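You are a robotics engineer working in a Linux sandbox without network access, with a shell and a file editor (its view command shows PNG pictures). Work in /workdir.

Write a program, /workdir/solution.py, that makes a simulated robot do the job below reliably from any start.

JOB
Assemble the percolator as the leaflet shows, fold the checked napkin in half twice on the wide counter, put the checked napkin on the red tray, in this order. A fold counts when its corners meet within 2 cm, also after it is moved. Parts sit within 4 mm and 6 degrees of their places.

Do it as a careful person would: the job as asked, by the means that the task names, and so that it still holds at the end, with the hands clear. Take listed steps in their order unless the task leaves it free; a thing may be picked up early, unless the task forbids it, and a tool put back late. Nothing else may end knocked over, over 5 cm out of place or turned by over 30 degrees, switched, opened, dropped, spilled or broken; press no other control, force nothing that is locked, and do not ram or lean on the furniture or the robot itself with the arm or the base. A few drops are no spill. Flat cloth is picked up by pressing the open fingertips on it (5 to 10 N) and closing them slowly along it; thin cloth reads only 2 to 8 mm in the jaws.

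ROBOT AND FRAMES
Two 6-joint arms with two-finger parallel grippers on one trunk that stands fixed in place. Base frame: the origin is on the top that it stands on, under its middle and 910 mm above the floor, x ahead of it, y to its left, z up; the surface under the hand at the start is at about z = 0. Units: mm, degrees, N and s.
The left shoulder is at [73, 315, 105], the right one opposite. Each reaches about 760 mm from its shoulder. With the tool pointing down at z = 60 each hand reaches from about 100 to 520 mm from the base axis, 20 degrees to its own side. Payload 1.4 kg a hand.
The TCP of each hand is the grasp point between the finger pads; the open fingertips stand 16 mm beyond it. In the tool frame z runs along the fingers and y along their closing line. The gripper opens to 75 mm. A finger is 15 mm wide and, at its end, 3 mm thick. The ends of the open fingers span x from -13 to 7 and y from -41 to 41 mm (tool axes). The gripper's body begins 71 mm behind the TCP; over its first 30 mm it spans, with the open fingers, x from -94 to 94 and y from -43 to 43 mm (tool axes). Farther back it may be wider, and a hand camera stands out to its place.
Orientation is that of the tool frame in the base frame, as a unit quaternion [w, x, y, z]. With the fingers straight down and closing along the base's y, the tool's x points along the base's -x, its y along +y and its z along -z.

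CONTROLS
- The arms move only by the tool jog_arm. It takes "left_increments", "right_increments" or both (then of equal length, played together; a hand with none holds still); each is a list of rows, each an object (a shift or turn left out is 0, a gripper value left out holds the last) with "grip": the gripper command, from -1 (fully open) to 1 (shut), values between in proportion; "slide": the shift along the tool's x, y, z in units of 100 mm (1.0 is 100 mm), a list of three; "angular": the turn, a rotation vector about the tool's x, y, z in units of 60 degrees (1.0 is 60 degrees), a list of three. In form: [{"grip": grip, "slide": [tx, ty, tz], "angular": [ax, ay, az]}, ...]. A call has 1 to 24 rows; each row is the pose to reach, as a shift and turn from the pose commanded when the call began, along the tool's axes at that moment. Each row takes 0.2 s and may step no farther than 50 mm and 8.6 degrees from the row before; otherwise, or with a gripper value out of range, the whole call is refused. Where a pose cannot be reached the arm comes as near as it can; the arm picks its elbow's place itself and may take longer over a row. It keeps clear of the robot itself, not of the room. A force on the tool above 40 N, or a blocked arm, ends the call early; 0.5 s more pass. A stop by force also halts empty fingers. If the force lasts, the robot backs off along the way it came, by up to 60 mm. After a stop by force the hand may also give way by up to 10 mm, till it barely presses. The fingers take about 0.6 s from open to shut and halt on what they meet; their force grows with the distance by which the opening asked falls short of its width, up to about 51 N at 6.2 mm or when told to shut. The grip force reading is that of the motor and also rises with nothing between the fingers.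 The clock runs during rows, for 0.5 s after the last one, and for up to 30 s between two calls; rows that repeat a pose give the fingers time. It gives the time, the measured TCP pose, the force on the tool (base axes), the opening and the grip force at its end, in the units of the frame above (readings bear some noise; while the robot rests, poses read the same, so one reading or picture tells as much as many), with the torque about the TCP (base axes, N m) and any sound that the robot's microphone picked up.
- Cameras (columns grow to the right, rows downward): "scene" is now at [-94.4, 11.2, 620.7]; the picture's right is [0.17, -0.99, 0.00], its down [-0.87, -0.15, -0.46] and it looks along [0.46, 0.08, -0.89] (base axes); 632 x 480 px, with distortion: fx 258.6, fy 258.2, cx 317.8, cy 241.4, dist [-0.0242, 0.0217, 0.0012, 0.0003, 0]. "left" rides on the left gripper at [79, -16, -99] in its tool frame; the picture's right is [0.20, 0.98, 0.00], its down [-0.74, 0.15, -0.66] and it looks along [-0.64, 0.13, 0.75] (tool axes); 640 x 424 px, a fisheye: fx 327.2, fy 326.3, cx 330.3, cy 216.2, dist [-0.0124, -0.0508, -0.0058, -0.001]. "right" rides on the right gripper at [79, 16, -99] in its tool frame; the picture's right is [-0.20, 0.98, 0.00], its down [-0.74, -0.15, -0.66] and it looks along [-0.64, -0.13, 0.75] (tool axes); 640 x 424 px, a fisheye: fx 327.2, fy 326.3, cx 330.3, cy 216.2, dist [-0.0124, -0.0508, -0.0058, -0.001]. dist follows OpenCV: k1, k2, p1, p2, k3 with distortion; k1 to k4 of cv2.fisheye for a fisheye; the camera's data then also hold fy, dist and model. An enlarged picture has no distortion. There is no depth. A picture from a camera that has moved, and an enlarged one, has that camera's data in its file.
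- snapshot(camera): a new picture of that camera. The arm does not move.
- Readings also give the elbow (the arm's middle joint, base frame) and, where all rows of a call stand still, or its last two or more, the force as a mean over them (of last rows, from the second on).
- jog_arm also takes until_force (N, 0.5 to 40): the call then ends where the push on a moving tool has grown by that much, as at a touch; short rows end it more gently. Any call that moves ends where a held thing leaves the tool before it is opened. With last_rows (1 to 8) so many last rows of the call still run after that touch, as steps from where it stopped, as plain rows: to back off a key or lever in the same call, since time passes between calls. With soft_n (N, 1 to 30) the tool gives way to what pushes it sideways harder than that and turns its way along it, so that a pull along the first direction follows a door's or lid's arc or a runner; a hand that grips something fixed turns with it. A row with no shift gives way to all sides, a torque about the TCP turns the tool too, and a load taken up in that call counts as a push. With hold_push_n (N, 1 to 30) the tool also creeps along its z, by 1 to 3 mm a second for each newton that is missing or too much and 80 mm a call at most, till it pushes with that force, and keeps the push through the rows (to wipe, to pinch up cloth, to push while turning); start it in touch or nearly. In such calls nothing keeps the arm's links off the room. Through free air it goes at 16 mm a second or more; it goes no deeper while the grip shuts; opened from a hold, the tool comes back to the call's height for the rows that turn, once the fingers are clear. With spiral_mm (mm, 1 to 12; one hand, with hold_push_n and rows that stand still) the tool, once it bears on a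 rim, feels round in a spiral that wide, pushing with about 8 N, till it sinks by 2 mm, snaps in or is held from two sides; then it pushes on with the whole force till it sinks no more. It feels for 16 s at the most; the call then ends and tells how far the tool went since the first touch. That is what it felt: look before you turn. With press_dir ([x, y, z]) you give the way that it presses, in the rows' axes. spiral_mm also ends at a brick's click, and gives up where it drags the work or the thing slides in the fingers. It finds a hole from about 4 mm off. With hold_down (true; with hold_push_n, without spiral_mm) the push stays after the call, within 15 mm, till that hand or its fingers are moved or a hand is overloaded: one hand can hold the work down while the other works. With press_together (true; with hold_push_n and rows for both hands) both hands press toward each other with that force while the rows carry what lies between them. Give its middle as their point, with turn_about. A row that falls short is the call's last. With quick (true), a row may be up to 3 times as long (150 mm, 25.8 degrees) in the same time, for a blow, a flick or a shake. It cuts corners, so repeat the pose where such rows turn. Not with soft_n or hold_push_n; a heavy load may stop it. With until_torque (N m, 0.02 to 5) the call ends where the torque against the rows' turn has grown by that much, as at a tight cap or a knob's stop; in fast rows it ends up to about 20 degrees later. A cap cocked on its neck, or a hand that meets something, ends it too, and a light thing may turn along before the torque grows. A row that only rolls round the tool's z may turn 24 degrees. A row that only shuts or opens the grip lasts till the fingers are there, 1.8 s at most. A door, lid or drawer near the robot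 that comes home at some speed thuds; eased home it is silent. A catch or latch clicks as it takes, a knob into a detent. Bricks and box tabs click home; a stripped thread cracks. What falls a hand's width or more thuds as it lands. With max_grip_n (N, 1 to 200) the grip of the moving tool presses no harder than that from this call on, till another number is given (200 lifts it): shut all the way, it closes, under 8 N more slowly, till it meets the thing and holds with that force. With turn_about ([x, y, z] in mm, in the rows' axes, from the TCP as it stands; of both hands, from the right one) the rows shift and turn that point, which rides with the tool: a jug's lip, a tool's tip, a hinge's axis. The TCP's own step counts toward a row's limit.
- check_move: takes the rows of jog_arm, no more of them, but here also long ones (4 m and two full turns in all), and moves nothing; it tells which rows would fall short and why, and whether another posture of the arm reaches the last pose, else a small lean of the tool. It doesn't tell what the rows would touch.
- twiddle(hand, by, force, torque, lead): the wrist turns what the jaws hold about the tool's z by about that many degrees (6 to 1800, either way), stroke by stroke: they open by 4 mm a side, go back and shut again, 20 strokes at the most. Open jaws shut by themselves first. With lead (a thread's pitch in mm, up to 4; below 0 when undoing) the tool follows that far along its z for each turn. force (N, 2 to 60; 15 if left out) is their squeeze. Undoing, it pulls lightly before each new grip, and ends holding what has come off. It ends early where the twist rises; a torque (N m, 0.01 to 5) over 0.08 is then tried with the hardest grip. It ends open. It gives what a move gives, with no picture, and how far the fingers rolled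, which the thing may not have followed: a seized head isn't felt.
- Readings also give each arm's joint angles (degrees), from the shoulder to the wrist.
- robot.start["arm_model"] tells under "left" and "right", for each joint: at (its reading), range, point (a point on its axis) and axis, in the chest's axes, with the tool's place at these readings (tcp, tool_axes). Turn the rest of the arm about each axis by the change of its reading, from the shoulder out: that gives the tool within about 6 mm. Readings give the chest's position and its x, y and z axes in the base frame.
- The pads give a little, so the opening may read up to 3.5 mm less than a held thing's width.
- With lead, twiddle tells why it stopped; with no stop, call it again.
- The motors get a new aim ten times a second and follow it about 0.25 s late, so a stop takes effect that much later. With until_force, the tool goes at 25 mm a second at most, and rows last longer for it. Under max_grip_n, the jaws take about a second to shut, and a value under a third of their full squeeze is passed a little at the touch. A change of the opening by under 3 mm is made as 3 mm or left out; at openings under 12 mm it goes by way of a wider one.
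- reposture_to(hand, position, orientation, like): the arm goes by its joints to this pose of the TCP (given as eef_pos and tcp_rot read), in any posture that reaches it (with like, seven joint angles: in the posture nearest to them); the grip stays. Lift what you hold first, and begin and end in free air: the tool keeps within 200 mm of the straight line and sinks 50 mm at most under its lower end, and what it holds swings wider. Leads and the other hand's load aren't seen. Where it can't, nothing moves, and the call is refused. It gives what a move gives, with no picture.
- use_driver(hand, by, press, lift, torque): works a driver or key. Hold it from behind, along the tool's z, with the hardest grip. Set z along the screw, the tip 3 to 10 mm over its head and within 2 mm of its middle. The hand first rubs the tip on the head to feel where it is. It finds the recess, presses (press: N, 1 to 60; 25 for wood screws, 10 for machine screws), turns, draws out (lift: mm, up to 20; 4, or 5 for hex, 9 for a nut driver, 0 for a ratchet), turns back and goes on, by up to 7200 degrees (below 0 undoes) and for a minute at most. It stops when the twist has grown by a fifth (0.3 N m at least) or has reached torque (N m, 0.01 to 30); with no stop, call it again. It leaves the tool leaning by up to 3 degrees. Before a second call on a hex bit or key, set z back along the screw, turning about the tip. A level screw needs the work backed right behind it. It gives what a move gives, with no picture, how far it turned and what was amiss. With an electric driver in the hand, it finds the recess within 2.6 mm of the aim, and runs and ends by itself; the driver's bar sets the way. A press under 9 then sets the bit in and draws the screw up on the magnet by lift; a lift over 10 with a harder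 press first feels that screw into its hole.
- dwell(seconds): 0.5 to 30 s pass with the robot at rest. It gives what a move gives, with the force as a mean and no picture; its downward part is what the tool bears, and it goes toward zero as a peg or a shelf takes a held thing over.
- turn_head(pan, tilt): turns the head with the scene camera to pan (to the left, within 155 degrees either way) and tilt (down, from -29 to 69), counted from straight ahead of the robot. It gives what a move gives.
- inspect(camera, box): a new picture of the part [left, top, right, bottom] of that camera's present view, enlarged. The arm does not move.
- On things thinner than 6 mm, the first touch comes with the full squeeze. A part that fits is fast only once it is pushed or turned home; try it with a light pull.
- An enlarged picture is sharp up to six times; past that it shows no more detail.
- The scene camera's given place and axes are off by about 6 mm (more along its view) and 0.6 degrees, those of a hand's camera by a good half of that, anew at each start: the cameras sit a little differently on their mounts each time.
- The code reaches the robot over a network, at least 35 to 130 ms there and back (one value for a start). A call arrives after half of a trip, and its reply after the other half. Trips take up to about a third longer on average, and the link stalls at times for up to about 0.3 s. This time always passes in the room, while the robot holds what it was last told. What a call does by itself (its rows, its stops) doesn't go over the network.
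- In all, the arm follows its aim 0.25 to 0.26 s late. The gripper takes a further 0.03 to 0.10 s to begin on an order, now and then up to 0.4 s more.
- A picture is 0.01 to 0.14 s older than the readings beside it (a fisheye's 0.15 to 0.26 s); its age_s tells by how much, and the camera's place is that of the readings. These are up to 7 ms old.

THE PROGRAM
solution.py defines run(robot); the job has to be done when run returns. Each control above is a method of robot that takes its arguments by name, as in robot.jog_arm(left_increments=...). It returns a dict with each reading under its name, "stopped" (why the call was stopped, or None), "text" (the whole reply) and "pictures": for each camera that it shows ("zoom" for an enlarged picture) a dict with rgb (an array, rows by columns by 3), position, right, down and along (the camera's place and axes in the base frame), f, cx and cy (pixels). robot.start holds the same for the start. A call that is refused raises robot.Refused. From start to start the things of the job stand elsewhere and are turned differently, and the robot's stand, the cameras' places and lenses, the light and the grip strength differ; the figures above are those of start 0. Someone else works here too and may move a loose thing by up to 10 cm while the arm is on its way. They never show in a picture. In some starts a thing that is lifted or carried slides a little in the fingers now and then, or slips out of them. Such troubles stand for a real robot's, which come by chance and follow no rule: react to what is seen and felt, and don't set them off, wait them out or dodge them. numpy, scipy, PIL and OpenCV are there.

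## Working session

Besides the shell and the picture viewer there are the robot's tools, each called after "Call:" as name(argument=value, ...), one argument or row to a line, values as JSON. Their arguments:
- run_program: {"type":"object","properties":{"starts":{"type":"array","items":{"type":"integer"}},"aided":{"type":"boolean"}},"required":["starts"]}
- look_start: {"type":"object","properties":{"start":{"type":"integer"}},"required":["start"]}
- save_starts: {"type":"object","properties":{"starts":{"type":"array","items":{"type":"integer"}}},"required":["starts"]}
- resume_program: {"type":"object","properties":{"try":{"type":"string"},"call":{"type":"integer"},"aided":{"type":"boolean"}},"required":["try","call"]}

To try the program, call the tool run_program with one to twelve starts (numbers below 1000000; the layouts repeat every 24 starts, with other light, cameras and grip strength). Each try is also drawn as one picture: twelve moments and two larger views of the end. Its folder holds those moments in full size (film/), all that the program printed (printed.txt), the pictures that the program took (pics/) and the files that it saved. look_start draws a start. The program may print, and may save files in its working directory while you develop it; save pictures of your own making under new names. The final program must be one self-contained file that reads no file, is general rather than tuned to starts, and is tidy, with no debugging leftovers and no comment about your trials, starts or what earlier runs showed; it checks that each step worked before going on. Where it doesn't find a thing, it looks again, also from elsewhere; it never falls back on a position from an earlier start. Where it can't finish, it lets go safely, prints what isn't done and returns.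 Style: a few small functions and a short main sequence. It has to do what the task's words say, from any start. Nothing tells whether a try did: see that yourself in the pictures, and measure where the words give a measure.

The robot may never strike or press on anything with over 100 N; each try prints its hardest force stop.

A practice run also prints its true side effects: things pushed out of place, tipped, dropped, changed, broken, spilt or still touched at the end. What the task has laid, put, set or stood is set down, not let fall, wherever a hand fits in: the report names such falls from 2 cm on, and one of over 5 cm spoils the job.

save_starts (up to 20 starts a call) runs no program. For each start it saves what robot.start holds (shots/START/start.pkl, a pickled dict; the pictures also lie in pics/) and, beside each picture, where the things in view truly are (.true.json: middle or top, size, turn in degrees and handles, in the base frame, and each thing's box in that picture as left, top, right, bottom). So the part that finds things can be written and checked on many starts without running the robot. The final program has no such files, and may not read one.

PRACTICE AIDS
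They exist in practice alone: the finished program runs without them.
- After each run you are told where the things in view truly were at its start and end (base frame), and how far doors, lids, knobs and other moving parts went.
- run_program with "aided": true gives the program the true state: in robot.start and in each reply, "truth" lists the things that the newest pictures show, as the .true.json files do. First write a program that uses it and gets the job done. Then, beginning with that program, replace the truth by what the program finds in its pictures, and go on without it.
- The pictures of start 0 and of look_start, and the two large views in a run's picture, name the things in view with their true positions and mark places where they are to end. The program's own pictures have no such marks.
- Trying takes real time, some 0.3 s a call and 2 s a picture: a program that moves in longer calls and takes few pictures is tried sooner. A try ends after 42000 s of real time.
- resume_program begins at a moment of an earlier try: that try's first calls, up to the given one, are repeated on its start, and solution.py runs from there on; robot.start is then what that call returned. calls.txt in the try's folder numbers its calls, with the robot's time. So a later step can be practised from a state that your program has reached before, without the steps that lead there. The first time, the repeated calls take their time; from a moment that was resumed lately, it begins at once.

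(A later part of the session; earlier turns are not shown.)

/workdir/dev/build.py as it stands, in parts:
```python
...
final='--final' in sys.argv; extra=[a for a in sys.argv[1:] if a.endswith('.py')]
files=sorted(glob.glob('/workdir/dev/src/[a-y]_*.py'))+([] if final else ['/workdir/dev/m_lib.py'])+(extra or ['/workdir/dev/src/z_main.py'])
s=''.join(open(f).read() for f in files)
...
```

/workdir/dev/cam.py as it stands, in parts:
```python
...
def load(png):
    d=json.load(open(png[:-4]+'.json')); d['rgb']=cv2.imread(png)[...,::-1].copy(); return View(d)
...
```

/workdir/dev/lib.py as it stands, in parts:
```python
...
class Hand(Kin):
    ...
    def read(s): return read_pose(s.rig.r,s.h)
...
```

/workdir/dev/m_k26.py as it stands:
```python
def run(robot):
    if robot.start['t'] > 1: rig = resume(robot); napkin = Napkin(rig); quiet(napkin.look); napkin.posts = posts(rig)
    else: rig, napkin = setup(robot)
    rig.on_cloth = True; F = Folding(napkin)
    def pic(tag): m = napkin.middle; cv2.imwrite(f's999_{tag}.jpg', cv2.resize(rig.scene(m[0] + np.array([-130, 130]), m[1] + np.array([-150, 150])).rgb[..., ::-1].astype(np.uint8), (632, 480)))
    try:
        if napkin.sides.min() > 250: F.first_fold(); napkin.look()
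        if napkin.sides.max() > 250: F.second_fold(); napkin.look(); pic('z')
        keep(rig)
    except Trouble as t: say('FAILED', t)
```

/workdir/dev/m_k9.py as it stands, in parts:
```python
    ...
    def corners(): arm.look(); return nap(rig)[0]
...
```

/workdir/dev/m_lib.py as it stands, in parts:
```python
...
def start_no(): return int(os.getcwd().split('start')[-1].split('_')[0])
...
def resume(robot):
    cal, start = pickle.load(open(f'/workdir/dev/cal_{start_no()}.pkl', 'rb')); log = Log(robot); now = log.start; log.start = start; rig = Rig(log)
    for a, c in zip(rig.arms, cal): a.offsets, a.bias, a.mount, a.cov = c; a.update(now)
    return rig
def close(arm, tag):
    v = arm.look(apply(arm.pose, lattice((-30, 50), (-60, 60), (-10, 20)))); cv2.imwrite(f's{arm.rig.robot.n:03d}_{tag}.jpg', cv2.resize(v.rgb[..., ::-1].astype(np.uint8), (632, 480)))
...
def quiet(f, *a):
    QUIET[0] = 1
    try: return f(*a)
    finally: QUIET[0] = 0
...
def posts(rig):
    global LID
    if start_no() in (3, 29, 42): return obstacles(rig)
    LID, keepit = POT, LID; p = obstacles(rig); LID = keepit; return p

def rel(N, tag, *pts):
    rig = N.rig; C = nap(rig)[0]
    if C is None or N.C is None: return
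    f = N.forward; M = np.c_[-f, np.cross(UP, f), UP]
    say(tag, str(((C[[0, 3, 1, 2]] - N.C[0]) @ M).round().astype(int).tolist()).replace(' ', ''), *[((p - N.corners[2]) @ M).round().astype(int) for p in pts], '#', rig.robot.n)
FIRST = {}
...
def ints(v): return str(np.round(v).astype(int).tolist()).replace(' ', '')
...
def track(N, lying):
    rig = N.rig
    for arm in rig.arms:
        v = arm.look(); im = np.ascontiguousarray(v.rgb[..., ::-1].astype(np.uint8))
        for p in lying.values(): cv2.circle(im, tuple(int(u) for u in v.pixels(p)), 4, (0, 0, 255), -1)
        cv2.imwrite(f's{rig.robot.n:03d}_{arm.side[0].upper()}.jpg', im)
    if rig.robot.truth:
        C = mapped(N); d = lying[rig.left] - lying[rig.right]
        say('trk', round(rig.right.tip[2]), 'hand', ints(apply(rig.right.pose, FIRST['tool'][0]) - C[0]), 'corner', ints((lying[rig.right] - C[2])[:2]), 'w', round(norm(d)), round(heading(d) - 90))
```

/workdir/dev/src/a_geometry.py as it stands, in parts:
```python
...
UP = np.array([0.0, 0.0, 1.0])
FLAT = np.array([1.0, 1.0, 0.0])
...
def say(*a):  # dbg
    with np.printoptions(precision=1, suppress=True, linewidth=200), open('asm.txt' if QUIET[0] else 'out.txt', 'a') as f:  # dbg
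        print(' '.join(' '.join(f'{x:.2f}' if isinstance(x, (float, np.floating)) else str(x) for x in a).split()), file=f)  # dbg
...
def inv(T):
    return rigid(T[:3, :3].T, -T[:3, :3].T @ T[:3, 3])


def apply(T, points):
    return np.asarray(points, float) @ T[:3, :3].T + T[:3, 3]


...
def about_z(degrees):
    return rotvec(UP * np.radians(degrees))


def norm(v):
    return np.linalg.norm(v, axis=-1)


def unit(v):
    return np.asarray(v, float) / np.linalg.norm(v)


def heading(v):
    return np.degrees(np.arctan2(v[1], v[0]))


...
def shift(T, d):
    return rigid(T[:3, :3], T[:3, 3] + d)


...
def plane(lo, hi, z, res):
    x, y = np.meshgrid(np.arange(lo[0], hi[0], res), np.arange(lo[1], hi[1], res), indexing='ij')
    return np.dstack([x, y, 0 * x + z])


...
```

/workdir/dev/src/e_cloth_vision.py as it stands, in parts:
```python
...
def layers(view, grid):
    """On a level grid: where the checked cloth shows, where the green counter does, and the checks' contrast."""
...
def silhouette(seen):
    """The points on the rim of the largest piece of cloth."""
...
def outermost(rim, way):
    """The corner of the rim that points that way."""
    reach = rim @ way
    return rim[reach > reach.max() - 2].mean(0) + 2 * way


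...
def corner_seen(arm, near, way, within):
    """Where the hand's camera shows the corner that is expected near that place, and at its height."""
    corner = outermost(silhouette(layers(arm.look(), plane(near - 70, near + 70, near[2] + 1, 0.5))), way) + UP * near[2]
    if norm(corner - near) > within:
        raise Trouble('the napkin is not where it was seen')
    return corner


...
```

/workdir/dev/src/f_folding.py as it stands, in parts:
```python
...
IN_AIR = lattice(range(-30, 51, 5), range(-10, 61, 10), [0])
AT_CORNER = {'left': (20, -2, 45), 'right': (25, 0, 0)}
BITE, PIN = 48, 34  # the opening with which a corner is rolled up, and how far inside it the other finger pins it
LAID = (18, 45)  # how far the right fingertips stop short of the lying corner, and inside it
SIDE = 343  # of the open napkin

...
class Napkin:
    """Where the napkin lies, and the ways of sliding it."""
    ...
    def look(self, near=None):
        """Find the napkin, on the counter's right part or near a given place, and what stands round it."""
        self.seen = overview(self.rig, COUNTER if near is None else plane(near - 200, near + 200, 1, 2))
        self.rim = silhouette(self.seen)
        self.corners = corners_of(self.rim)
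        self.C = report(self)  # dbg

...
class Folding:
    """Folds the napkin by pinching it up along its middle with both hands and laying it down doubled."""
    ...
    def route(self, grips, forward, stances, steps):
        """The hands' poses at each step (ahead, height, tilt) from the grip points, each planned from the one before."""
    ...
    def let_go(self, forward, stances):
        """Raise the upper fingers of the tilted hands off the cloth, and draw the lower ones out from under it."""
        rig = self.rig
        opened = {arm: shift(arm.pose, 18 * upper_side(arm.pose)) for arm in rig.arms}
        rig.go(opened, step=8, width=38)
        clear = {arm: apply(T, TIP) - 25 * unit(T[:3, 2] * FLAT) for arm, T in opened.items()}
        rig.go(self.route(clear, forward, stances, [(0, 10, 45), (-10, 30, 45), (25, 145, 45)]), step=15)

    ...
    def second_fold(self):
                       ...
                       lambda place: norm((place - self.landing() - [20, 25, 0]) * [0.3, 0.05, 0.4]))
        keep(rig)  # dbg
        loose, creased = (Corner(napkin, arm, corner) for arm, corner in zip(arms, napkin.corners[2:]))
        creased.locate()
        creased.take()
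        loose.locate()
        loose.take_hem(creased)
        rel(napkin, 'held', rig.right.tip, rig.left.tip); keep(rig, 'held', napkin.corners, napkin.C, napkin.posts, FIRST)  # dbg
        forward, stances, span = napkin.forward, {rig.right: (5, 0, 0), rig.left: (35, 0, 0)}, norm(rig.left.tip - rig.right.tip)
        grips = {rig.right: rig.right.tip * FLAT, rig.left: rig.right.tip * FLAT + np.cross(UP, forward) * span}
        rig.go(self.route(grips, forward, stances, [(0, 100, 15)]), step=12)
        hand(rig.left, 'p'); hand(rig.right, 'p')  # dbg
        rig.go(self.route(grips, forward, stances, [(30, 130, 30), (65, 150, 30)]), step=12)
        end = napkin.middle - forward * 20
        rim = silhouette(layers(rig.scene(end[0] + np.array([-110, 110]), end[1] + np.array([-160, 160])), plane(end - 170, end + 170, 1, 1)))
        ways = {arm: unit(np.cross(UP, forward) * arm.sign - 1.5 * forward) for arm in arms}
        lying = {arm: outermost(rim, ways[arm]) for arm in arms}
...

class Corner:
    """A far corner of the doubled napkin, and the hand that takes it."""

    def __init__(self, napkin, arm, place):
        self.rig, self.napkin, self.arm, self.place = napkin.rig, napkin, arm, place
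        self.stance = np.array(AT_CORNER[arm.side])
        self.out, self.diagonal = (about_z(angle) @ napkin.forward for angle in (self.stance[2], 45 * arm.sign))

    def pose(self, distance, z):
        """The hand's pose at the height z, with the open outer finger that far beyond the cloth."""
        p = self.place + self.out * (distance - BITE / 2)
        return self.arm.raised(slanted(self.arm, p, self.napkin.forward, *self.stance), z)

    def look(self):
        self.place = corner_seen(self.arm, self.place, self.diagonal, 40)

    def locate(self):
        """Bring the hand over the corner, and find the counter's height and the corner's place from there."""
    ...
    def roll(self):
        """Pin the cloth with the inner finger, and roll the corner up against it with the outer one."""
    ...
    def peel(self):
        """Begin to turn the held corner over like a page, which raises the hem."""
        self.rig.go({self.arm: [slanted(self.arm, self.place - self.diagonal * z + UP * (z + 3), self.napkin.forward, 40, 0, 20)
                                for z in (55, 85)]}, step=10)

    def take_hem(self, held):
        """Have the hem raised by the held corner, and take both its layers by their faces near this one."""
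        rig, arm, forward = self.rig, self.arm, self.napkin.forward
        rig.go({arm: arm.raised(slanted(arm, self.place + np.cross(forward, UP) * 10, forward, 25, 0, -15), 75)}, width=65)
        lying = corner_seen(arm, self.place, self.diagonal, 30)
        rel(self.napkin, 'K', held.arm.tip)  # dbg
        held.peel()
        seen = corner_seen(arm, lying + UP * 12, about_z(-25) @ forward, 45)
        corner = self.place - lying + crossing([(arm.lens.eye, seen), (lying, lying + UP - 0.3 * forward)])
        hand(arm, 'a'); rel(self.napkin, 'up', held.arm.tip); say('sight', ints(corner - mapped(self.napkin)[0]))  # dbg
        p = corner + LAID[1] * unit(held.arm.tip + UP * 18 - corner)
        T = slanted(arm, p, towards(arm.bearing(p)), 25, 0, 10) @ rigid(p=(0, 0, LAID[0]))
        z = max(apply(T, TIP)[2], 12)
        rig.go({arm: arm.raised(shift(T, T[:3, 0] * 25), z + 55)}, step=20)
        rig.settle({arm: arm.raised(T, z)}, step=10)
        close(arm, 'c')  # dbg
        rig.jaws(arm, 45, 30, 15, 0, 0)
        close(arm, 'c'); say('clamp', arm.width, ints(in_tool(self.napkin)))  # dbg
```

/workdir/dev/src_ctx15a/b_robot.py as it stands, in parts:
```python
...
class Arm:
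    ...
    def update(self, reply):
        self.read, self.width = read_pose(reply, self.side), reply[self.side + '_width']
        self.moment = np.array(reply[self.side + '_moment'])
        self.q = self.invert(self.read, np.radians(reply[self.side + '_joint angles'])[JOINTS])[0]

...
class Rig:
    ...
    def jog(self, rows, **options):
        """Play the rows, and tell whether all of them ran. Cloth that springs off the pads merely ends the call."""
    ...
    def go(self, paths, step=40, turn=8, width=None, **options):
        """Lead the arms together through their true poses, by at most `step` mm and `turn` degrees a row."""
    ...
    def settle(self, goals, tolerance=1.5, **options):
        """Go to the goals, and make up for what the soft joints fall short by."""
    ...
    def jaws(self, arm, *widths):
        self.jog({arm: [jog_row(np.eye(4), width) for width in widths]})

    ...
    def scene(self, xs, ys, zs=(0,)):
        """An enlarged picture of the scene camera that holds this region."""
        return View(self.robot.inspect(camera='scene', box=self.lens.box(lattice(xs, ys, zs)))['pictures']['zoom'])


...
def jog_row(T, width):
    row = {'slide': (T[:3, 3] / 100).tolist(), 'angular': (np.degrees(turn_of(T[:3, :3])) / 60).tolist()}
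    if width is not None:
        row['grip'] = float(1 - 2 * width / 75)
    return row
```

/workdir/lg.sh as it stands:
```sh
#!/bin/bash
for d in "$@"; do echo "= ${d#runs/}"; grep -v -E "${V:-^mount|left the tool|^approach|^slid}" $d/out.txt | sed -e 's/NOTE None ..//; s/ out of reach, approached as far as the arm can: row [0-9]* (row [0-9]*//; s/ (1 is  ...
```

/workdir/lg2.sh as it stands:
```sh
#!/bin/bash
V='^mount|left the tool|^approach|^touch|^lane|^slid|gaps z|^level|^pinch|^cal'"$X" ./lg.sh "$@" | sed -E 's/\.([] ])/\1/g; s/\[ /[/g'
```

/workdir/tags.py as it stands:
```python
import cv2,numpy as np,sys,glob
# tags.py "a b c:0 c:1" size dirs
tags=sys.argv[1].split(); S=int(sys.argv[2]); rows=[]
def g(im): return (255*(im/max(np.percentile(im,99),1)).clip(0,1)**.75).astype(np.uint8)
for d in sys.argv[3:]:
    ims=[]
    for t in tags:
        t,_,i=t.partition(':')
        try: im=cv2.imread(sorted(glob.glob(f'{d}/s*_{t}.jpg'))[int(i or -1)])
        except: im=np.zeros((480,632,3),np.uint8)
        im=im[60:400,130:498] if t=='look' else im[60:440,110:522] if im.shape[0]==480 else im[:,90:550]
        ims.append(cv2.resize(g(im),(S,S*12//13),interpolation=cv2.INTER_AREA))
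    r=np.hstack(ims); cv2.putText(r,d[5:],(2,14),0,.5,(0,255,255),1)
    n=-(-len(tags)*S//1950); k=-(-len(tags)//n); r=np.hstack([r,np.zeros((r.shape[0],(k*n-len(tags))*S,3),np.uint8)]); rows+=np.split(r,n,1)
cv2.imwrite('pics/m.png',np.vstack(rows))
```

View /workdir/pics/m.png

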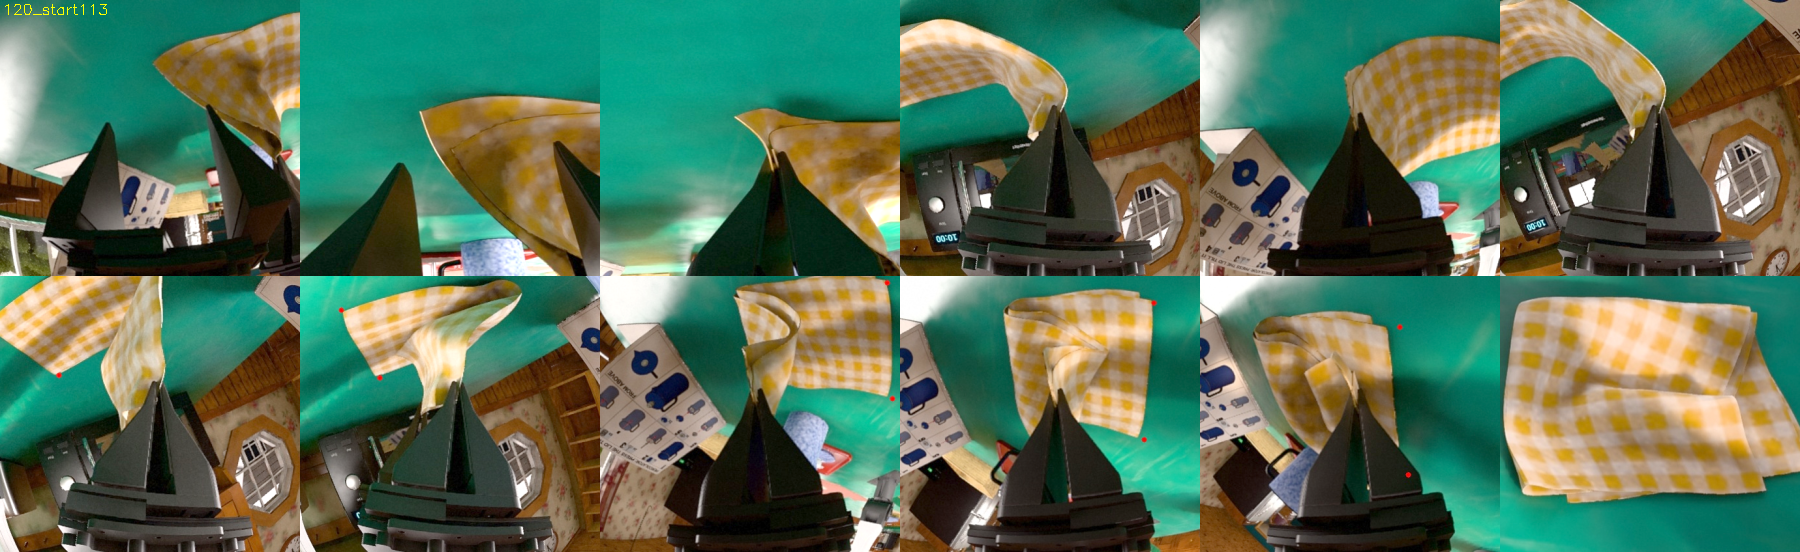

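```bash
cd /workdir; python3 - <<'E'
p='dev/src/f_folding.py'; s=open(p).read()
a=s.index("        forward, stances, span = napkin.forward, {rig.right"); b=s.index('class Corner')
s=s[:a]+'''        self.turn_over()

    def turn_over(self):
        """Draw the napkin out by its taut hem, and lay that on the other end, which is watched as it shifts."""
        rig, napkin, arms = self.rig, self.napkin, self.rig.arms[::-1]
        forward, stances, span = napkin.forward, {rig.right: (5, 0, 0), rig.left: (35, 0, 0)}, norm(rig.left.tip - rig.right.tip)
        grips = {rig.right: rig.right.tip * FLAT, rig.left: rig.right.tip * FLAT + np.cross(UP, forward) * span}
        rig.go(self.route(grips, forward, stances, [(0, 90, 15), (30, 115, 30), (65, 130, 30)]), step=12)
        end = napkin.middle - forward * 20
        rim = silhouette(layers(rig.scene(end[0] + np.array([-110, 110]), end[1] + np.array([-160, 160])), plane(end - 170, end + 170, 1, 1)))
        lying = {arm: outermost(rim, about_z(140 * arm.sign) @ forward) for arm in arms}
        track(napkin, lying)  # dbg
        for ahead, height in ARC:
            across = unit(lying[rig.left] - lying[rig.right])
            forward = np.cross(across, UP)
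            end = lying[rig.right] + LAID @ np.array([forward, across])
            ends = {rig.right: end, rig.left: end + across * span + forward * 6 + UP * 8}
            paths = self.route(ends, forward, stances, [(ahead, height, 30 if height > 70 else 40)])
            rig.go(paths, step=12)
            for arm in arms * (height > 50):
                with suppress(Trouble):
                    lying[arm] = corner_seen(arm, lying[arm], about_z(140 * arm.sign) @ forward, 35)
            track(napkin, lying)  # dbg
        rig.settle({arm: path[-1] for arm, path in paths.items()}, 2.5)
        rel(napkin, 'down', rig.right.tip)  # dbg
        self.let_go(forward, stances)


'''+s[b:]
s=s.replace("SIDE = 343","ARC = [(230, 132), (190, 134), (160, 135), (135, 134), (110, 130), (85, 120), (58, 104), (36, 85), (17, 60), (4, 34), (0, 15)]\nSIDE = 343")
open(p,'w').write(s)
p='dev/m_lib.py'; s=open(p).read()
a=s.index("        say('trk'")
s=s[:a]+'''        say('trk', ints(rig.right.tip), 'D', ints(apply(inv(rig.right.pose), C[0])), 'N', ints(C[2][:2]), 'err', ints((lying[rig.right] - C[2])[:2]), 'L', ints(lying[rig.left][:2]), round(norm(d)), round(heading(d) - 90))
'''
open(p,'w').write(s)
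E
cat > dev/m_k28.py <<'E'
def run(robot):
    rig = resume(robot); napkin = Napkin(rig); napkin.corners, napkin.C, napkin.posts, first = pickle.load(open(f'/workdir/dev/held_{start_no()}.pkl', 'rb')); FIRST.update(first)
    rig.on_cloth = True; F = Folding(napkin)
    def pic(tag): m = napkin.middle; cv2.imwrite(f's999_{tag}.jpg', cv2.resize(rig.scene(m[0] + np.array([-130, 130]), m[1] + np.array([-150, 150])).rgb[..., ::-1].astype(np.uint8), (632, 480)))
    try: F.turn_over(); napkin.look(); pic('z')
    except Trouble as t: say('FAILED', t)
E
python3 dev/build.py dev/m_k28.py
```

```text
1583 lines
```

Call:
resume_program(
  try="120_start113",
  call=168,
  aided=true,
)

```text
start 113: the program ran to its end; ended at 269 s after 63 calls; force stops 0; side effects: none; picture: runs/121_start113/film.png
truly, at the start (base frame, mm): percolator middle [354.0, 130.0, 58.0], turned -171.0 degrees; pump stem middle [406.0, 272.0, 56.0], turned -91.0 degrees; coil spring middle [351.0, 337.0, 12.0], turned -91.0 degrees; coffee strainer middle [414.0, 398.0, 22.0], turned -91.0 degrees; spreader disc middle [282.0, 400.0, 10.0], turned -91.0 degrees; percolator lid middle [288.0, 276.0, 24.0], turned -91.0 degrees; checked napkin middle [415.0, -180.0, 0.0], its own corners [[209.0, -39.0, 1.0], [275.0, -375.0, 1.0], [612.0, -316.0, 1.0], [545.0, 21.0, 1.0]], 100% lying open; wide counter top [400.0, 70.0, 0.0], turned -90.0 degrees; red tray top [347.0, 333.0, 4.0], turned -91.0 degrees; red tray middle [347.0, 333.0, 6.0], turned -91.0 degrees; microwave door middle [481.0, -493.0, 144.0], turned to 0.0 degrees (shut 0.0, open 100.0); microwave time dial middle [236.0, -468.0, 149.0], turned to 0.0 degrees (shut 0.0, open 330.0); microwave stop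 button middle [258.0, -477.0, 47.0], slid to -0.0 (shut 0.0, open 2.0); microwave start button middle [214.0, -477.0, 47.0], slid to -0.0 (shut 0.0, open 2.0); percolator leaflet middle [708.0, 161.0, 133.0], turned -84.0 degrees; microwave turntable middle [472.0, -663.0, 49.0], turned to 0.0 degrees (shut 0.0, open 90.0)
truly, at the end (base frame, mm): percolator middle [354.0, 130.0, 58.0], turned -171.0 degrees; pump stem middle [406.0, 272.0, 56.0], turned -91.0 degrees; coil spring middle [351.0, 337.0, 12.0], turned -91.0 degrees; coffee strainer middle [414.0, 398.0, 22.0], turned -91.0 degrees; spreader disc middle [282.0, 400.0, 10.0], turned -91.0 degrees; percolator lid middle [288.0, 276.0, 24.0], turned -91.0 degrees; checked napkin middle [335.0, -74.0, 5.0], its own corners [[239.0, -159.0, 2.0], [313.0, -178.0, 1.0], [301.0, -176.0, 1.0], [245.0, -145.0, 1.0]], 29% lying open; wide counter top [400.0, 70.0, 0.0], turned -90.0 degrees; red tray top [347.0, 333.0, 4.0], turned -91.0 degrees; microwave time dial middle [236.0, -468.0, 149.0], turned to 0.0 degrees (shut 0.0, open 330.0); microwave door middle [481.0, -493.0, 144.0], turned to 0.0 degrees (shut 0.0, open 100.0); microwave stop button middle [258.0, -477.0, 47.0], slid to -0.0 (shut 0.0, open 2.0); microwave start button middle [214.0, -477.0, 47.0], slid to -0.0 (shut 0.0, open 2.0); red tray middle [347.0, 333.0, 6.0], turned -91.0 degrees; glass dish middle [425.0, -678.0, 296.0], turned 180.0 degrees
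truly, parts that move: microwave door turns from 0 (shut) to 100 (open) degrees: 0 at the start, 0 to 0 on the way, 0 at the end; microwave time dial turns from 0 (shut) to 330 (open) degrees: 0 at the start, 0 to 0 on the way, 0 at the end; microwave stop button slides from 0 (shut) to 2 (open) mm: -0 at the start, -0 to -0 on the way, -0 at the end; microwave start button slides from 0 (shut) to 2 (open) mm: -0 at the start, -0 to -0 on the way, -0 at the end; microwave turntable turns from 0 (shut) to 90 (open) degrees: 0 at the start, 0 to 0 on the way, 0 at the end
```

```bash
cd /workdir; X='|^arr' ./lg2.sh runs/121*; python3 tags.py "L:0 L:2 L:4 L:6 L:8 L:10 R:2 R:4 R:6 R:8 R:10 z" 300 runs/121*
```

```text
= 121_start113
trk [516,-175,127] D [39,8,5] N [275,-201] err [-7,1] L [250,-30] 171 6
trk [511,-128,133] D [41,7,5] N [317,-193] err [-49,-7] L [250,-30] 171 6
trk [473,-131,132] D [40,8,6] N [320,-193] err [-52,-7] L [266,-40] 160 1
trk [447,-151,136] D [42,11,6] N [320,-193] err [-52,-7] L [266,-38] 162 0
trk [418,-154,132] D [43,10,7] N [319,-193] err [-51,-7] L [249,-29] 172 6
trk [389,-142,133] D [43,11,9] N [319,-193] err [-51,-7] L [259,-21] 179 3
trk [369,-147,122] D [45,11,9] N [319,-193] err [-51,-7] L [259,-21] 179 3
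trk [342,-150,106] D [45,11,9] N [319,-193] err [-51,-7] L [259,-21] 179 3
trk [319,-151,88] D [46,11,10] N [319,-193] err [-51,-7] L [260,-20] 179 2
trk [302,-148,62] D [48,12,9] N [319,-193] err [-51,-7] L [260,-18] 182 2
trk [287,-149,39] D [49,9,9] N [319,-193] err [-51,-7] L [260,-18] 182 2
trk [288,-149,24] D [49,7,7] N [318,-192] err [-50,-8] L [260,-18] 182 2
down [[184,41,13],[190,61,16],[143,44,0],[154,47,0]] [178 89 19] # 58
look [339 -68] 6 [189 169] gaps 76 64 15 12 76 64 [[-35,9],[37,-17],[25,-14],[-27,22]] z 25 # 62
```

View /workdir/pics/m.png

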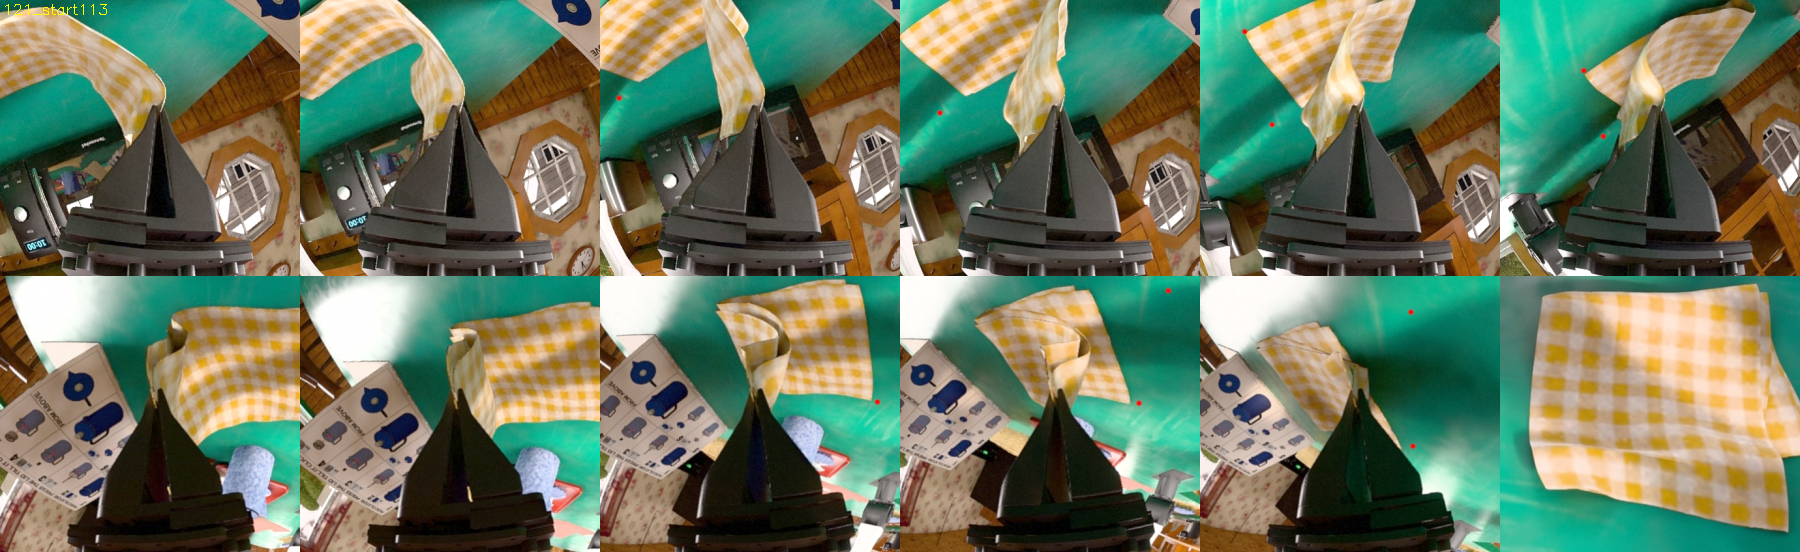

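```bash
cd /workdir; python3 - <<'E'
p='dev/src/f_folding.py'; s=open(p).read()
s=s.replace('''            forward = np.cross(across, UP)
            end = lying[rig.right] + LAID @ np.array([forward, across])
''','''            end = lying[rig.right] + LAID @ np.array([forward, across])
            if ahead > 50:
                forward = unit((rig.right.tip - end) * FLAT)
''')
s=s.replace("ARC = [(230, 132), (190, 134), (160, 135), (135, 134), (110, 130), (85, 120), (58, 104), (36, 85), (17, 60), (4, 34), (0, 15)]","ARC = [(140, 130), (85, 118), (45, 92), (17, 60), (4, 34), (0, 15)]")
s=s.replace("about_z(140 * arm.sign) @ forward, 35)","about_z(140 * arm.sign) @ forward, height / 2.5)")
s=s.replace('''        rig.jaws(arm, 45, 30, 15, 0, 0)
        close(arm, 'c'); say('clamp\'''','''        rig.jog({arm: [jog_row(inv(arm.pose) @ shift(arm.pose, forward * (width - 65) / 4), width) for width in (52, 39, 26, 13, 0, 0, 0)]})
        close(arm, 'c'); say('clamp\'''')
open(p,'w').write(s)
E
python3 dev/build.py dev/m_k26.py
```

```text
1588 lines
```

Call:
resume_program(
  try="103_start113",
  call=122,
  aided=true,
)

```text
start 113: the program ran to its end; ended at 259 s after 86 calls; force stops 0; side effects: none; picture: runs/122_start113/film.png
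truly, at the start (base frame, mm): percolator middle [354.0, 130.0, 58.0], turned -171.0 degrees; pump stem middle [406.0, 272.0, 56.0], turned -91.0 degrees; coil spring middle [351.0, 337.0, 12.0], turned -91.0 degrees; coffee strainer middle [414.0, 398.0, 22.0], turned -91.0 degrees; spreader disc middle [282.0, 400.0, 10.0], turned -91.0 degrees; percolator lid middle [288.0, 276.0, 24.0], turned -91.0 degrees; checked napkin middle [415.0, -180.0, 0.0], its own corners [[209.0, -39.0, 1.0], [275.0, -375.0, 1.0], [612.0, -316.0, 1.0], [545.0, 21.0, 1.0]], 100% lying open; wide counter top [400.0, 70.0, 0.0], turned -90.0 degrees; red tray top [347.0, 333.0, 4.0], turned -91.0 degrees; red tray middle [347.0, 333.0, 6.0], turned -91.0 degrees; microwave door middle [481.0, -493.0, 144.0], turned to 0.0 degrees (shut 0.0, open 100.0); microwave time dial middle [236.0, -468.0, 149.0], turned to 0.0 degrees (shut 0.0, open 330.0); microwave stop button middle [258.0, -477.0, 47.0], slid to -0.0 (shut 0.0, open 2.0); microwave start button middle [214.0, -477.0, 47.0], slid to -0.0 (shut 0.0, open 2.0); percolator leaflet middle [708.0, 161.0, 133.0], turned -84.0 degrees; microwave turntable middle [472.0, -663.0, 49.0], turned to 0.0 degrees (shut 0.0, open 90.0)
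truly, at the end (base frame, mm): percolator middle [354.0, 130.0, 58.0], turned -171.0 degrees; pump stem middle [406.0, 272.0, 56.0], turned -91.0 degrees; coil spring middle [351.0, 337.0, 12.0], turned -91.0 degrees; coffee strainer middle [414.0, 398.0, 22.0], turned -91.0 degrees; spreader disc middle [282.0, 400.0, 10.0], turned -91.0 degrees; percolator lid middle [288.0, 276.0, 24.0], turned -91.0 degrees; checked napkin middle [309.0, -107.0, 5.0], its own corners [[253.0, -202.0, 4.0], [251.0, -203.0, 1.0], [255.0, -203.0, 2.0], [243.0, -186.0, 1.0]], 25% lying open; wide counter top [400.0, 70.0, 0.0], turned -90.0 degrees; red tray top [347.0, 333.0, 4.0], turned -91.0 degrees; microwave time dial middle [236.0, -468.0, 149.0], turned to 0.0 degrees (shut 0.0, open 330.0); microwave door middle [481.0, -493.0, 144.0], turned to 0.0 degrees (shut 0.0, open 100.0); microwave stop button middle [258.0, -477.0, 47.0], slid to -0.0 (shut 0.0, open 2.0); microwave start button middle [214.0, -477.0, 47.0], slid to -0.0 (shut 0.0, open 2.0); red tray middle [347.0, 333.0, 6.0], turned -91.0 degrees; glass dish middle [425.0, -678.0, 296.0], turned 180.0 degrees
truly, parts that move: microwave door turns from 0 (shut) to 100 (open) degrees: 0 at the start, 0 to 0 on the way, 0 at the end; microwave time dial turns from 0 (shut) to 330 (open) degrees: 0 at the start, 0 to 0 on the way, 0 at the end; microwave stop button slides from 0 (shut) to 2 (open) mm: -0 at the start, -0 to -0 on the way, -0 at the end; microwave start button slides from 0 (shut) to 2 (open) mm: -0 at the start, -0 to -0 on the way, -0 at the end; microwave turntable turns from 0 (shut) to 90 (open) degrees: 0 at the start, 0 to 0 on the way, 0 at the end
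```

Call:
resume_program(
  try="103_start1",
  call=136,
  aided=true,
)

```text
start 1: the program ran to its end; ended at 319 s after 117 calls; force stops 0; side effects: none; picture: runs/123_start1/film.png
truly, at the start (base frame, mm): percolator middle [271.0, 50.0, 58.0], turned -2.0 degrees; pump stem middle [380.0, 369.0, 56.0], turned 3.0 degrees; coil spring middle [319.0, 310.0, 12.0], turned 3.0 degrees; coffee strainer middle [254.0, 368.0, 22.0], turned 3.0 degrees; spreader disc middle [261.0, 237.0, 10.0], turned 3.0 degrees; percolator lid middle [385.0, 251.0, 24.0], turned 3.0 degrees; checked napkin middle [390.0, -229.0, 0.0], its own corners [[187.0, -82.0, 1.0], [245.0, -421.0, 1.0], [583.0, -370.0, 1.0], [525.0, -31.0, 1.0]], 100% lying open; wide counter top [400.0, 20.0, 0.0], turned -90.0 degrees; red tray top [324.0, 306.0, 4.0], turned 3.0 degrees; red tray middle [324.0, 306.0, 6.0], turned 3.0 degrees; microwave door middle [481.0, -543.0, 144.0], turned to 0.0 degrees (shut 0.0, open 100.0); microwave time dial middle [236.0, -518.0, 149.0], turned to 0.0 degrees (shut 0.0, open 330.0); microwave stop button middle [258.0, -527.0, 47.0], slid to -0.0 (shut 0.0, open 2.0); microwave start button middle [214.0, -527.0, 47.0], slid to -0.0 (shut 0.0, open 2.0); percolator leaflet middle [699.0, 154.0, 133.0], turned -96.0 degrees; splint basket middle [630.0, 630.0, 43.0], turned -180.0 degrees
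truly, at the end (base frame, mm): percolator middle [271.0, 50.0, 58.0], turned -2.0 degrees; pump stem middle [380.0, 369.0, 56.0], turned 3.0 degrees; coil spring middle [319.0, 310.0, 12.0], turned 3.0 degrees; coffee strainer middle [254.0, 368.0, 22.0], turned 3.0 degrees; spreader disc middle [261.0, 237.0, 10.0], turned 3.0 degrees; percolator lid middle [385.0, 251.0, 24.0], turned 3.0 degrees; checked napkin middle [310.0, -139.0, 6.0], its own corners [[257.0, -232.0, 18.0], [272.0, -249.0, 1.0], [267.0, -249.0, 1.0], [229.0, -210.0, 5.0]], 28% lying open; red tray top [324.0, 306.0, 4.0], turned 3.0 degrees; microwave time dial middle [236.0, -518.0, 149.0], turned to 0.0 degrees (shut 0.0, open 330.0); red tray middle [324.0, 306.0, 6.0], turned 3.0 degrees; microwave door middle [481.0, -543.0, 144.0], turned to 0.0 degrees (shut 0.0, open 100.0); microwave stop button middle [258.0, -527.0, 47.0], slid to -0.0 (shut 0.0, open 2.0); microwave start button middle [214.0, -527.0, 47.0], slid to -0.0 (shut 0.0, open 2.0)
truly, parts that move: microwave door turns from 0 (shut) to 100 (open) degrees: 0 at the start, 0 to 0 on the way, 0 at the end; microwave time dial turns from 0 (shut) to 330 (open) degrees: 0 at the start, 0 to 0 on the way, 0 at the end; microwave stop button slides from 0 (shut) to 2 (open) mm: -0 at the start, -0 to -0 on the way, -0 at the end; microwave start button slides from 0 (shut) to 2 (open) mm: -0 at the start, -0 to -0 on the way, -0 at the end; microwave turntable turns from 0 (shut) to 90 (open) degrees: 0 at the start, 0 to 0 on the way, 0 at the end; toaster cancel button slides from 0 (shut) to 2 (open) mm: -0 at the start, -0 to -0 on the way, -0 at the end; toaster browning dial turns from 0 (shut) to 250 (open) degrees: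 100 at the start, 100 to 100 on the way, 100 at the end; back bar stool seat turns from -90 (shut) to 90 (open) degrees: 0 at the start, 0 to 0 on the way, 0 at the end
```

```bash
cd /workdir; X='|^arr' ./lg2.sh runs/122* runs/123*; python3 tags.py "c:0 c:1 L:3 R:3 R:6 z" 300 runs/122* runs/123*
```

```text
= 122_start113
roll 34 27 1.80
K [[-3,1,0],[3,11,1],[337,4,0],[343,8,1]] [46 147 13] # 38
up [[-4,2,7],[3,16,12],[337,3,0],[343,7,1]] [82 116 85] # 41
sight [-1,-2,0]
clamp 2.10 [[40,-5,6],[23,0,-7]]
held [[18,-1,5],[26,6,23],[328,-2,0],[324,-3,1]] [27 42 15] [83 115 85] # 48
trk [502,-168,133] D [38,-4,8] N [279,-185] err [-17,-4] L [255,-18] 172 2
trk [423,-153,129] D [43,-2,10] N [285,-186] err [-6,6] L [246,-17] 166 12
trk [371,-148,119] D [42,-4,11] N [287,-187] err [-4,11] L [240,-17] 165 15
trk [332,-139,94] D [44,-5,12] N [287,-186] err [-3,11] L [243,-13] 167 14
trk [308,-133,61] D [48,1,12] N [290,-188] err [0,17] L [236,-14] 166 19
trk [298,-128,34] D [50,1,11] N [290,-188] err [0,17] L [236,-14] 166 19
trk [296,-130,19] D [50,2,12] N [291,-188] err [-1,17] L [236,-14] 166 19
down [[181,55,5],[190,68,15],[192,50,0],[187,49,2]] [166 110 18] # 81
look [320 -109] 7 [166 173] gaps 4 3 19 4 19 21 [[2,-4],[0,-5],[4,-5],[-6,13]] z 24 # 85
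= 123_start1
look [296 -211] 11 [339 162] gaps 10 8 [[-8,3],[-10,-2]] z 18 # 30
roll 35 32 2.00
K [[-2,-6,0],[-2,13,1],[335,1,0],[341,3,1]] [40 134 9] # 69
up [[-3,-2,5],[2,17,14],[336,-1,0],[341,0,1]] [80 104 85] # 72
sight [-1,-5,4]
clamp 2.00 [[28,-13,4],[19,3,9]]
held [[24,1,13],[41,8,12],[337,-1,0],[343,0,1]] [31 36 17] [80 104 86] # 79
trk [510,-215,131] D [37,-5,11] N [266,-240] err [-8,-4] L [245,-78] 167 4
trk [417,-206,131] D [39,-4,13] N [273,-241] err [2,5] L [230,-86] 157 16
trk [362,-203,116] D [39,-5,13] N [277,-241] err [1,6] L [239,-120] 122 19
trk [325,-198,94] D [37,-6,12] N [279,-242] err [1,8] L [239,-120] 121 19
trk [298,-193,59] D [38,-3,14] N [281,-243] err [1,11] L [239,-120] 120 21
trk [287,-191,34] D [36,-8,8] N [282,-243] err [0,11] L [239,-120] 120 21
trk [289,-191,21] D [35,-9,8] N [288,-243] err [-6,11] L [239,-120] 120 21
down [[182,60,8],[192,77,8],[197,45,0],[201,46,3]] [181 102 19] # 112
look [321 -155] 16 [169 167] gaps 28 26 38 5 58 55 [[2,3],[11,-18],[7,-16],[-19,31]] z 29 # 116
```

View /workdir/pics/m.png

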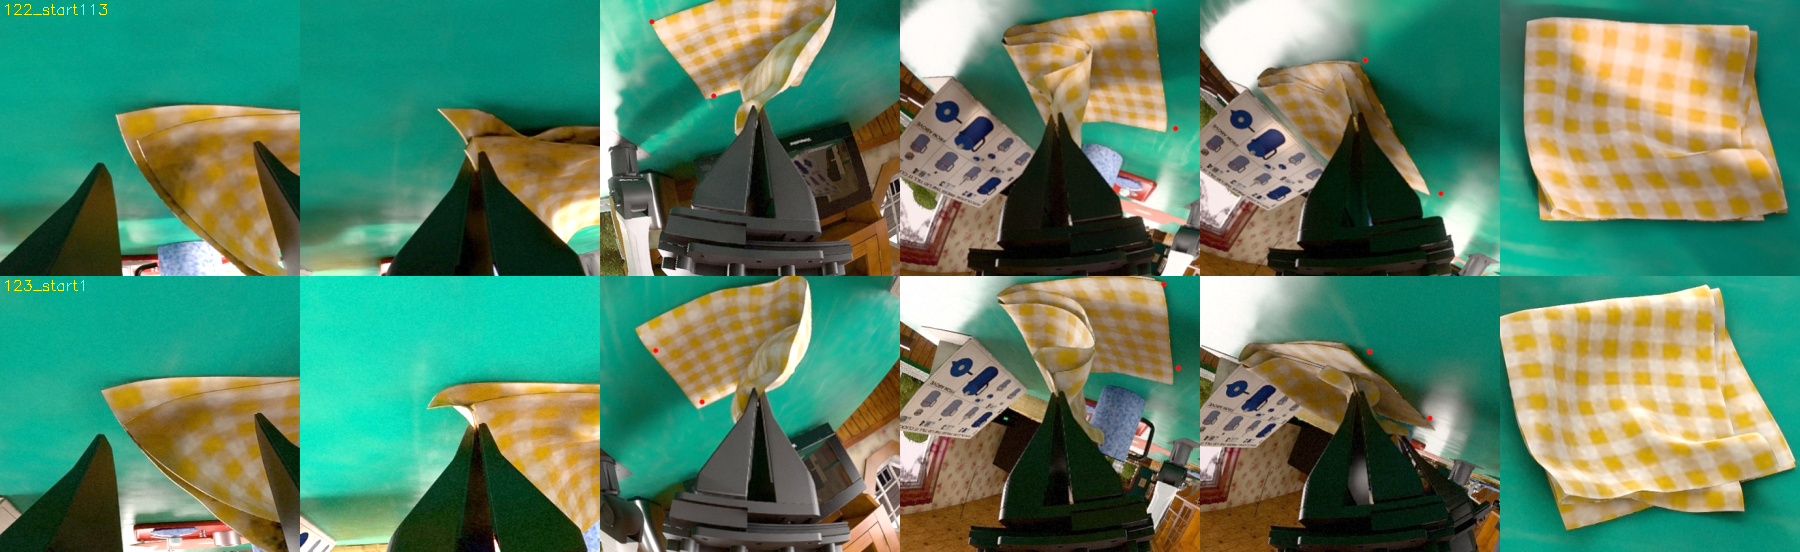

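```bash
cd /workdir; for d in runs/05[5-8]* runs/077* runs/09[5-9]* runs/10* runs/11[0-7]*; do l=$(grep -E '^look.*gaps( [0-9]+){6}' $d/out.txt 2>/dev/null| head -1 | sed -E 's/.*gaps//; s/#.*//'); [ -n "$l" ] && echo "${d#runs/} $l" | awk '{m=0; for(i=2;i<8;i++) if($i>m)m=$i; if(m<62) print}'; done; grep -hE '^look.*gaps( [0-9]+){2} \[' runs/103*/out.txt runs/104*/out.txt | sed -E 's/look \[[^]]*\]//; s/z.*//; s/\.//g' | awk '{printf "%s; ", $0}'
```

```text
055_start29  8 1 18 7 14 18 [[5,4],[2,-3],[5,3],[-12,-4]] z 25 
056_start17  24 19 2 7 26 21 [[-10,-2],[14,1],[7,4],[-12,-4]] z 35 
058_start42  5 21 35 16 33 31 [[10,-9],[9,-3],[5,12],[-24,0]] z 37 
077_start89  33 6 22 37 54 17 [[-3,-1],[8,30],[-2,-6],[-2,-23]] z 19 
077_start90  7 33 30 37 34 3 [[-1,15],[5,18],[-3,-18],[-1,-15]] z 35 
095_start99  18 20 10 2 18 19 [[11,1],[-7,-2],[-8,-3],[5,5]] z 27 
097_start99  18 19 10 1 15 15 [[11,0],[-7,-2],[-8,-2],[3,4]] z 30 
098_start113  17 8 2 9 15 8 [[-6,2],[10,-3],[2,2],[-5,0]] z 20 
100_start101  11 15 14 5 4 2 [[5,-7],[1,0],[-4,3],[-2,4]] z 28 
100_start113  24 15 5 9 30 20 [[-8,3],[14,-7],[6,-3],[-12,6]] z 21 
100_start90  18 25 4 8 18 25 [[8,1],[-5,-3],[-13,-1],[10,3]] z 27 
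103_start1  16 7 10 9 18 12 [[-6,-2],[10,0],[1,0],[-4,1]] z 37 
103_start113  16 8 9 7 22 15 [[-3,3],[10,-4],[4,-1],[-11,2]] z 23 
103_start14  19 10 6 10 23 14 [[-4,4],[10,-8],[1,-4],[-7,8]] z 26 
103_start2  35 28 14 8 45 38 [[-12,7],[22,-2],[14,-3],[-24,-2]] z 27 
103_start23  42 48 31 12 12 21 [[9,-29],[-6,11],[2,19],[-5,-1]] z 31 
103_start7  33 31 17 6 40 40 [[-3,15],[1,-17],[-5,-16],[7,18]] z 35 
105_start2  33 31 4 9 36 33 [[5,14],[0,-18],[-8,-14],[3,18]] z 28 
108_start113  28 25 11 7 29 23 [[7,-13],[1,15],[-4,10],[-5,-13]] z 38 
117_start113  38 36 19 3 56 54 [[-7,10],[13,-19],[10,-18],[-16,26]] z 25 
 5 [161 342] gaps 8 9 [[-3,-9],[-1,-8]] ;  3 [340 164] gaps 10 8 [[-8,2],[-9,-3]] ;  2 [171 350] gaps 10 7 [[-3,-6],[-3,-10]] ;  8 [342 173] gaps 10 7 [[-6,4],[-10,2]] ;  3 [166 343] gaps 9 10 [[-7,-7],[-5,-8]] ;  14 [336 170] gaps 11 10 [[-8,7],[-11,3]] ;  12 [336 170] gaps 10 10 [[-8,7],[-10,2]] ;  4 [160 344] gaps 10 8 [[0,-8],[2,-9]] ;  1 [346 162] gaps 10 8 [[-8,0],[-9,-4]] ;  1 [167 339] gaps 28 13 [[-12,6],[-28,6]] ;  2 [338 171] gaps 27 14 [[6,13],[2,27]] ;  3 [165 335] gaps 8 6 [[-2,-6],[-6,-5]] ;  15 [329 164] gaps 9 6 [[-6,3],[-7,5]] ;  4 [330 163] gaps 9 6 [[-6,2],[-8,5]] ;  -1 [166 336] gaps 42 25 [[0,-25],[35,-24]] ;  1 [329 173] gaps 46 25 [[-25,1],[-25,-39]] ;  3 [166 343] gaps 10 10 [[-4,-9],[-3,-9]] ;  1 [342 162] gaps 12 10 [[-9,4],[-12,0]] ;  -2 [154 338] gaps 51 32 [[-6,-31],[44,-25]] ;  1 [339 159] gaps 58 31 [[-31,3],[-25,-52]] ;  2 [159 336] gaps 15 15 [[-8,-13],[-4,-14]] ;  4 [337 159] gaps 16 15 [[-13,8],[-16,0]] ;  -2 [337 161] gaps 16 15 [[-13,8],[-16,1]] ;  1 [178 343] gaps 50 16 [[-4,15],[-48,14]] ;  12 [329 179] gaps 44 16 [[15,4],[12,43]] ; 
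```

```bash
cd /workdir; python3 - <<'E'
p='dev/src/f_folding.py'; s=open(p).read()
s=s.replace('''        rig.jog({arm: [jog_row(inv(arm.pose) @ shift(arm.pose, forward * (width - 65) / 4), width) for width in (52, 39, 26, 13, 0, 0, 0)]})
''','''        rig.jaws(arm, 45, 30, 15, 0, 0)
''')
s=s.replace("AT_CORNER = {'left': (20, -2, 45)","AT_CORNER = {'left': (25, -2, 20)").replace("BITE, PIN = 48, 34","BITE, PIN = 48, 32")
open(p,'w').write(s)
E
cat > dev/m_k29.py <<'E'
def run(robot):
    global PIN
    rig = resume(robot); napkin = Napkin(rig); quiet(napkin.look); napkin.posts = posts(rig); rig.on_cloth = True; arm = rig.left
    def st(tag): rig.scene((110, 600), (-460, 60)); rel(napkin, tag)
    st('0'); c = Corner(napkin, arm, napkin.corners[3]); c.locate()
    for PIN in (32, 32, 26):
        c.roll(); low = arm.pose; st('K')
        if arm.width > .5:
            c.peel(); m = napkin.middle; cv2.imwrite(f's{rig.robot.n:03d}_u.jpg', cv2.resize(rig.scene(m[0] + np.array([-30, 230]), m[1] + np.array([-150, 150])).rgb[..., ::-1].astype(np.uint8), (632, 480))); rel(napkin, 'up'); close(arm, 'v')
            rig.go({arm: [shift(low, UP * 35 - c.diagonal * 12), low]}, step=10)
        rig.jaws(arm, 20, BITE); rig.go({arm: c.pose(15, 45)}, step=8, width=BITE); st('rel'); c.look()
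E
python3 dev/build.py dev/m_k29.py
```

```text
1589 lines
```

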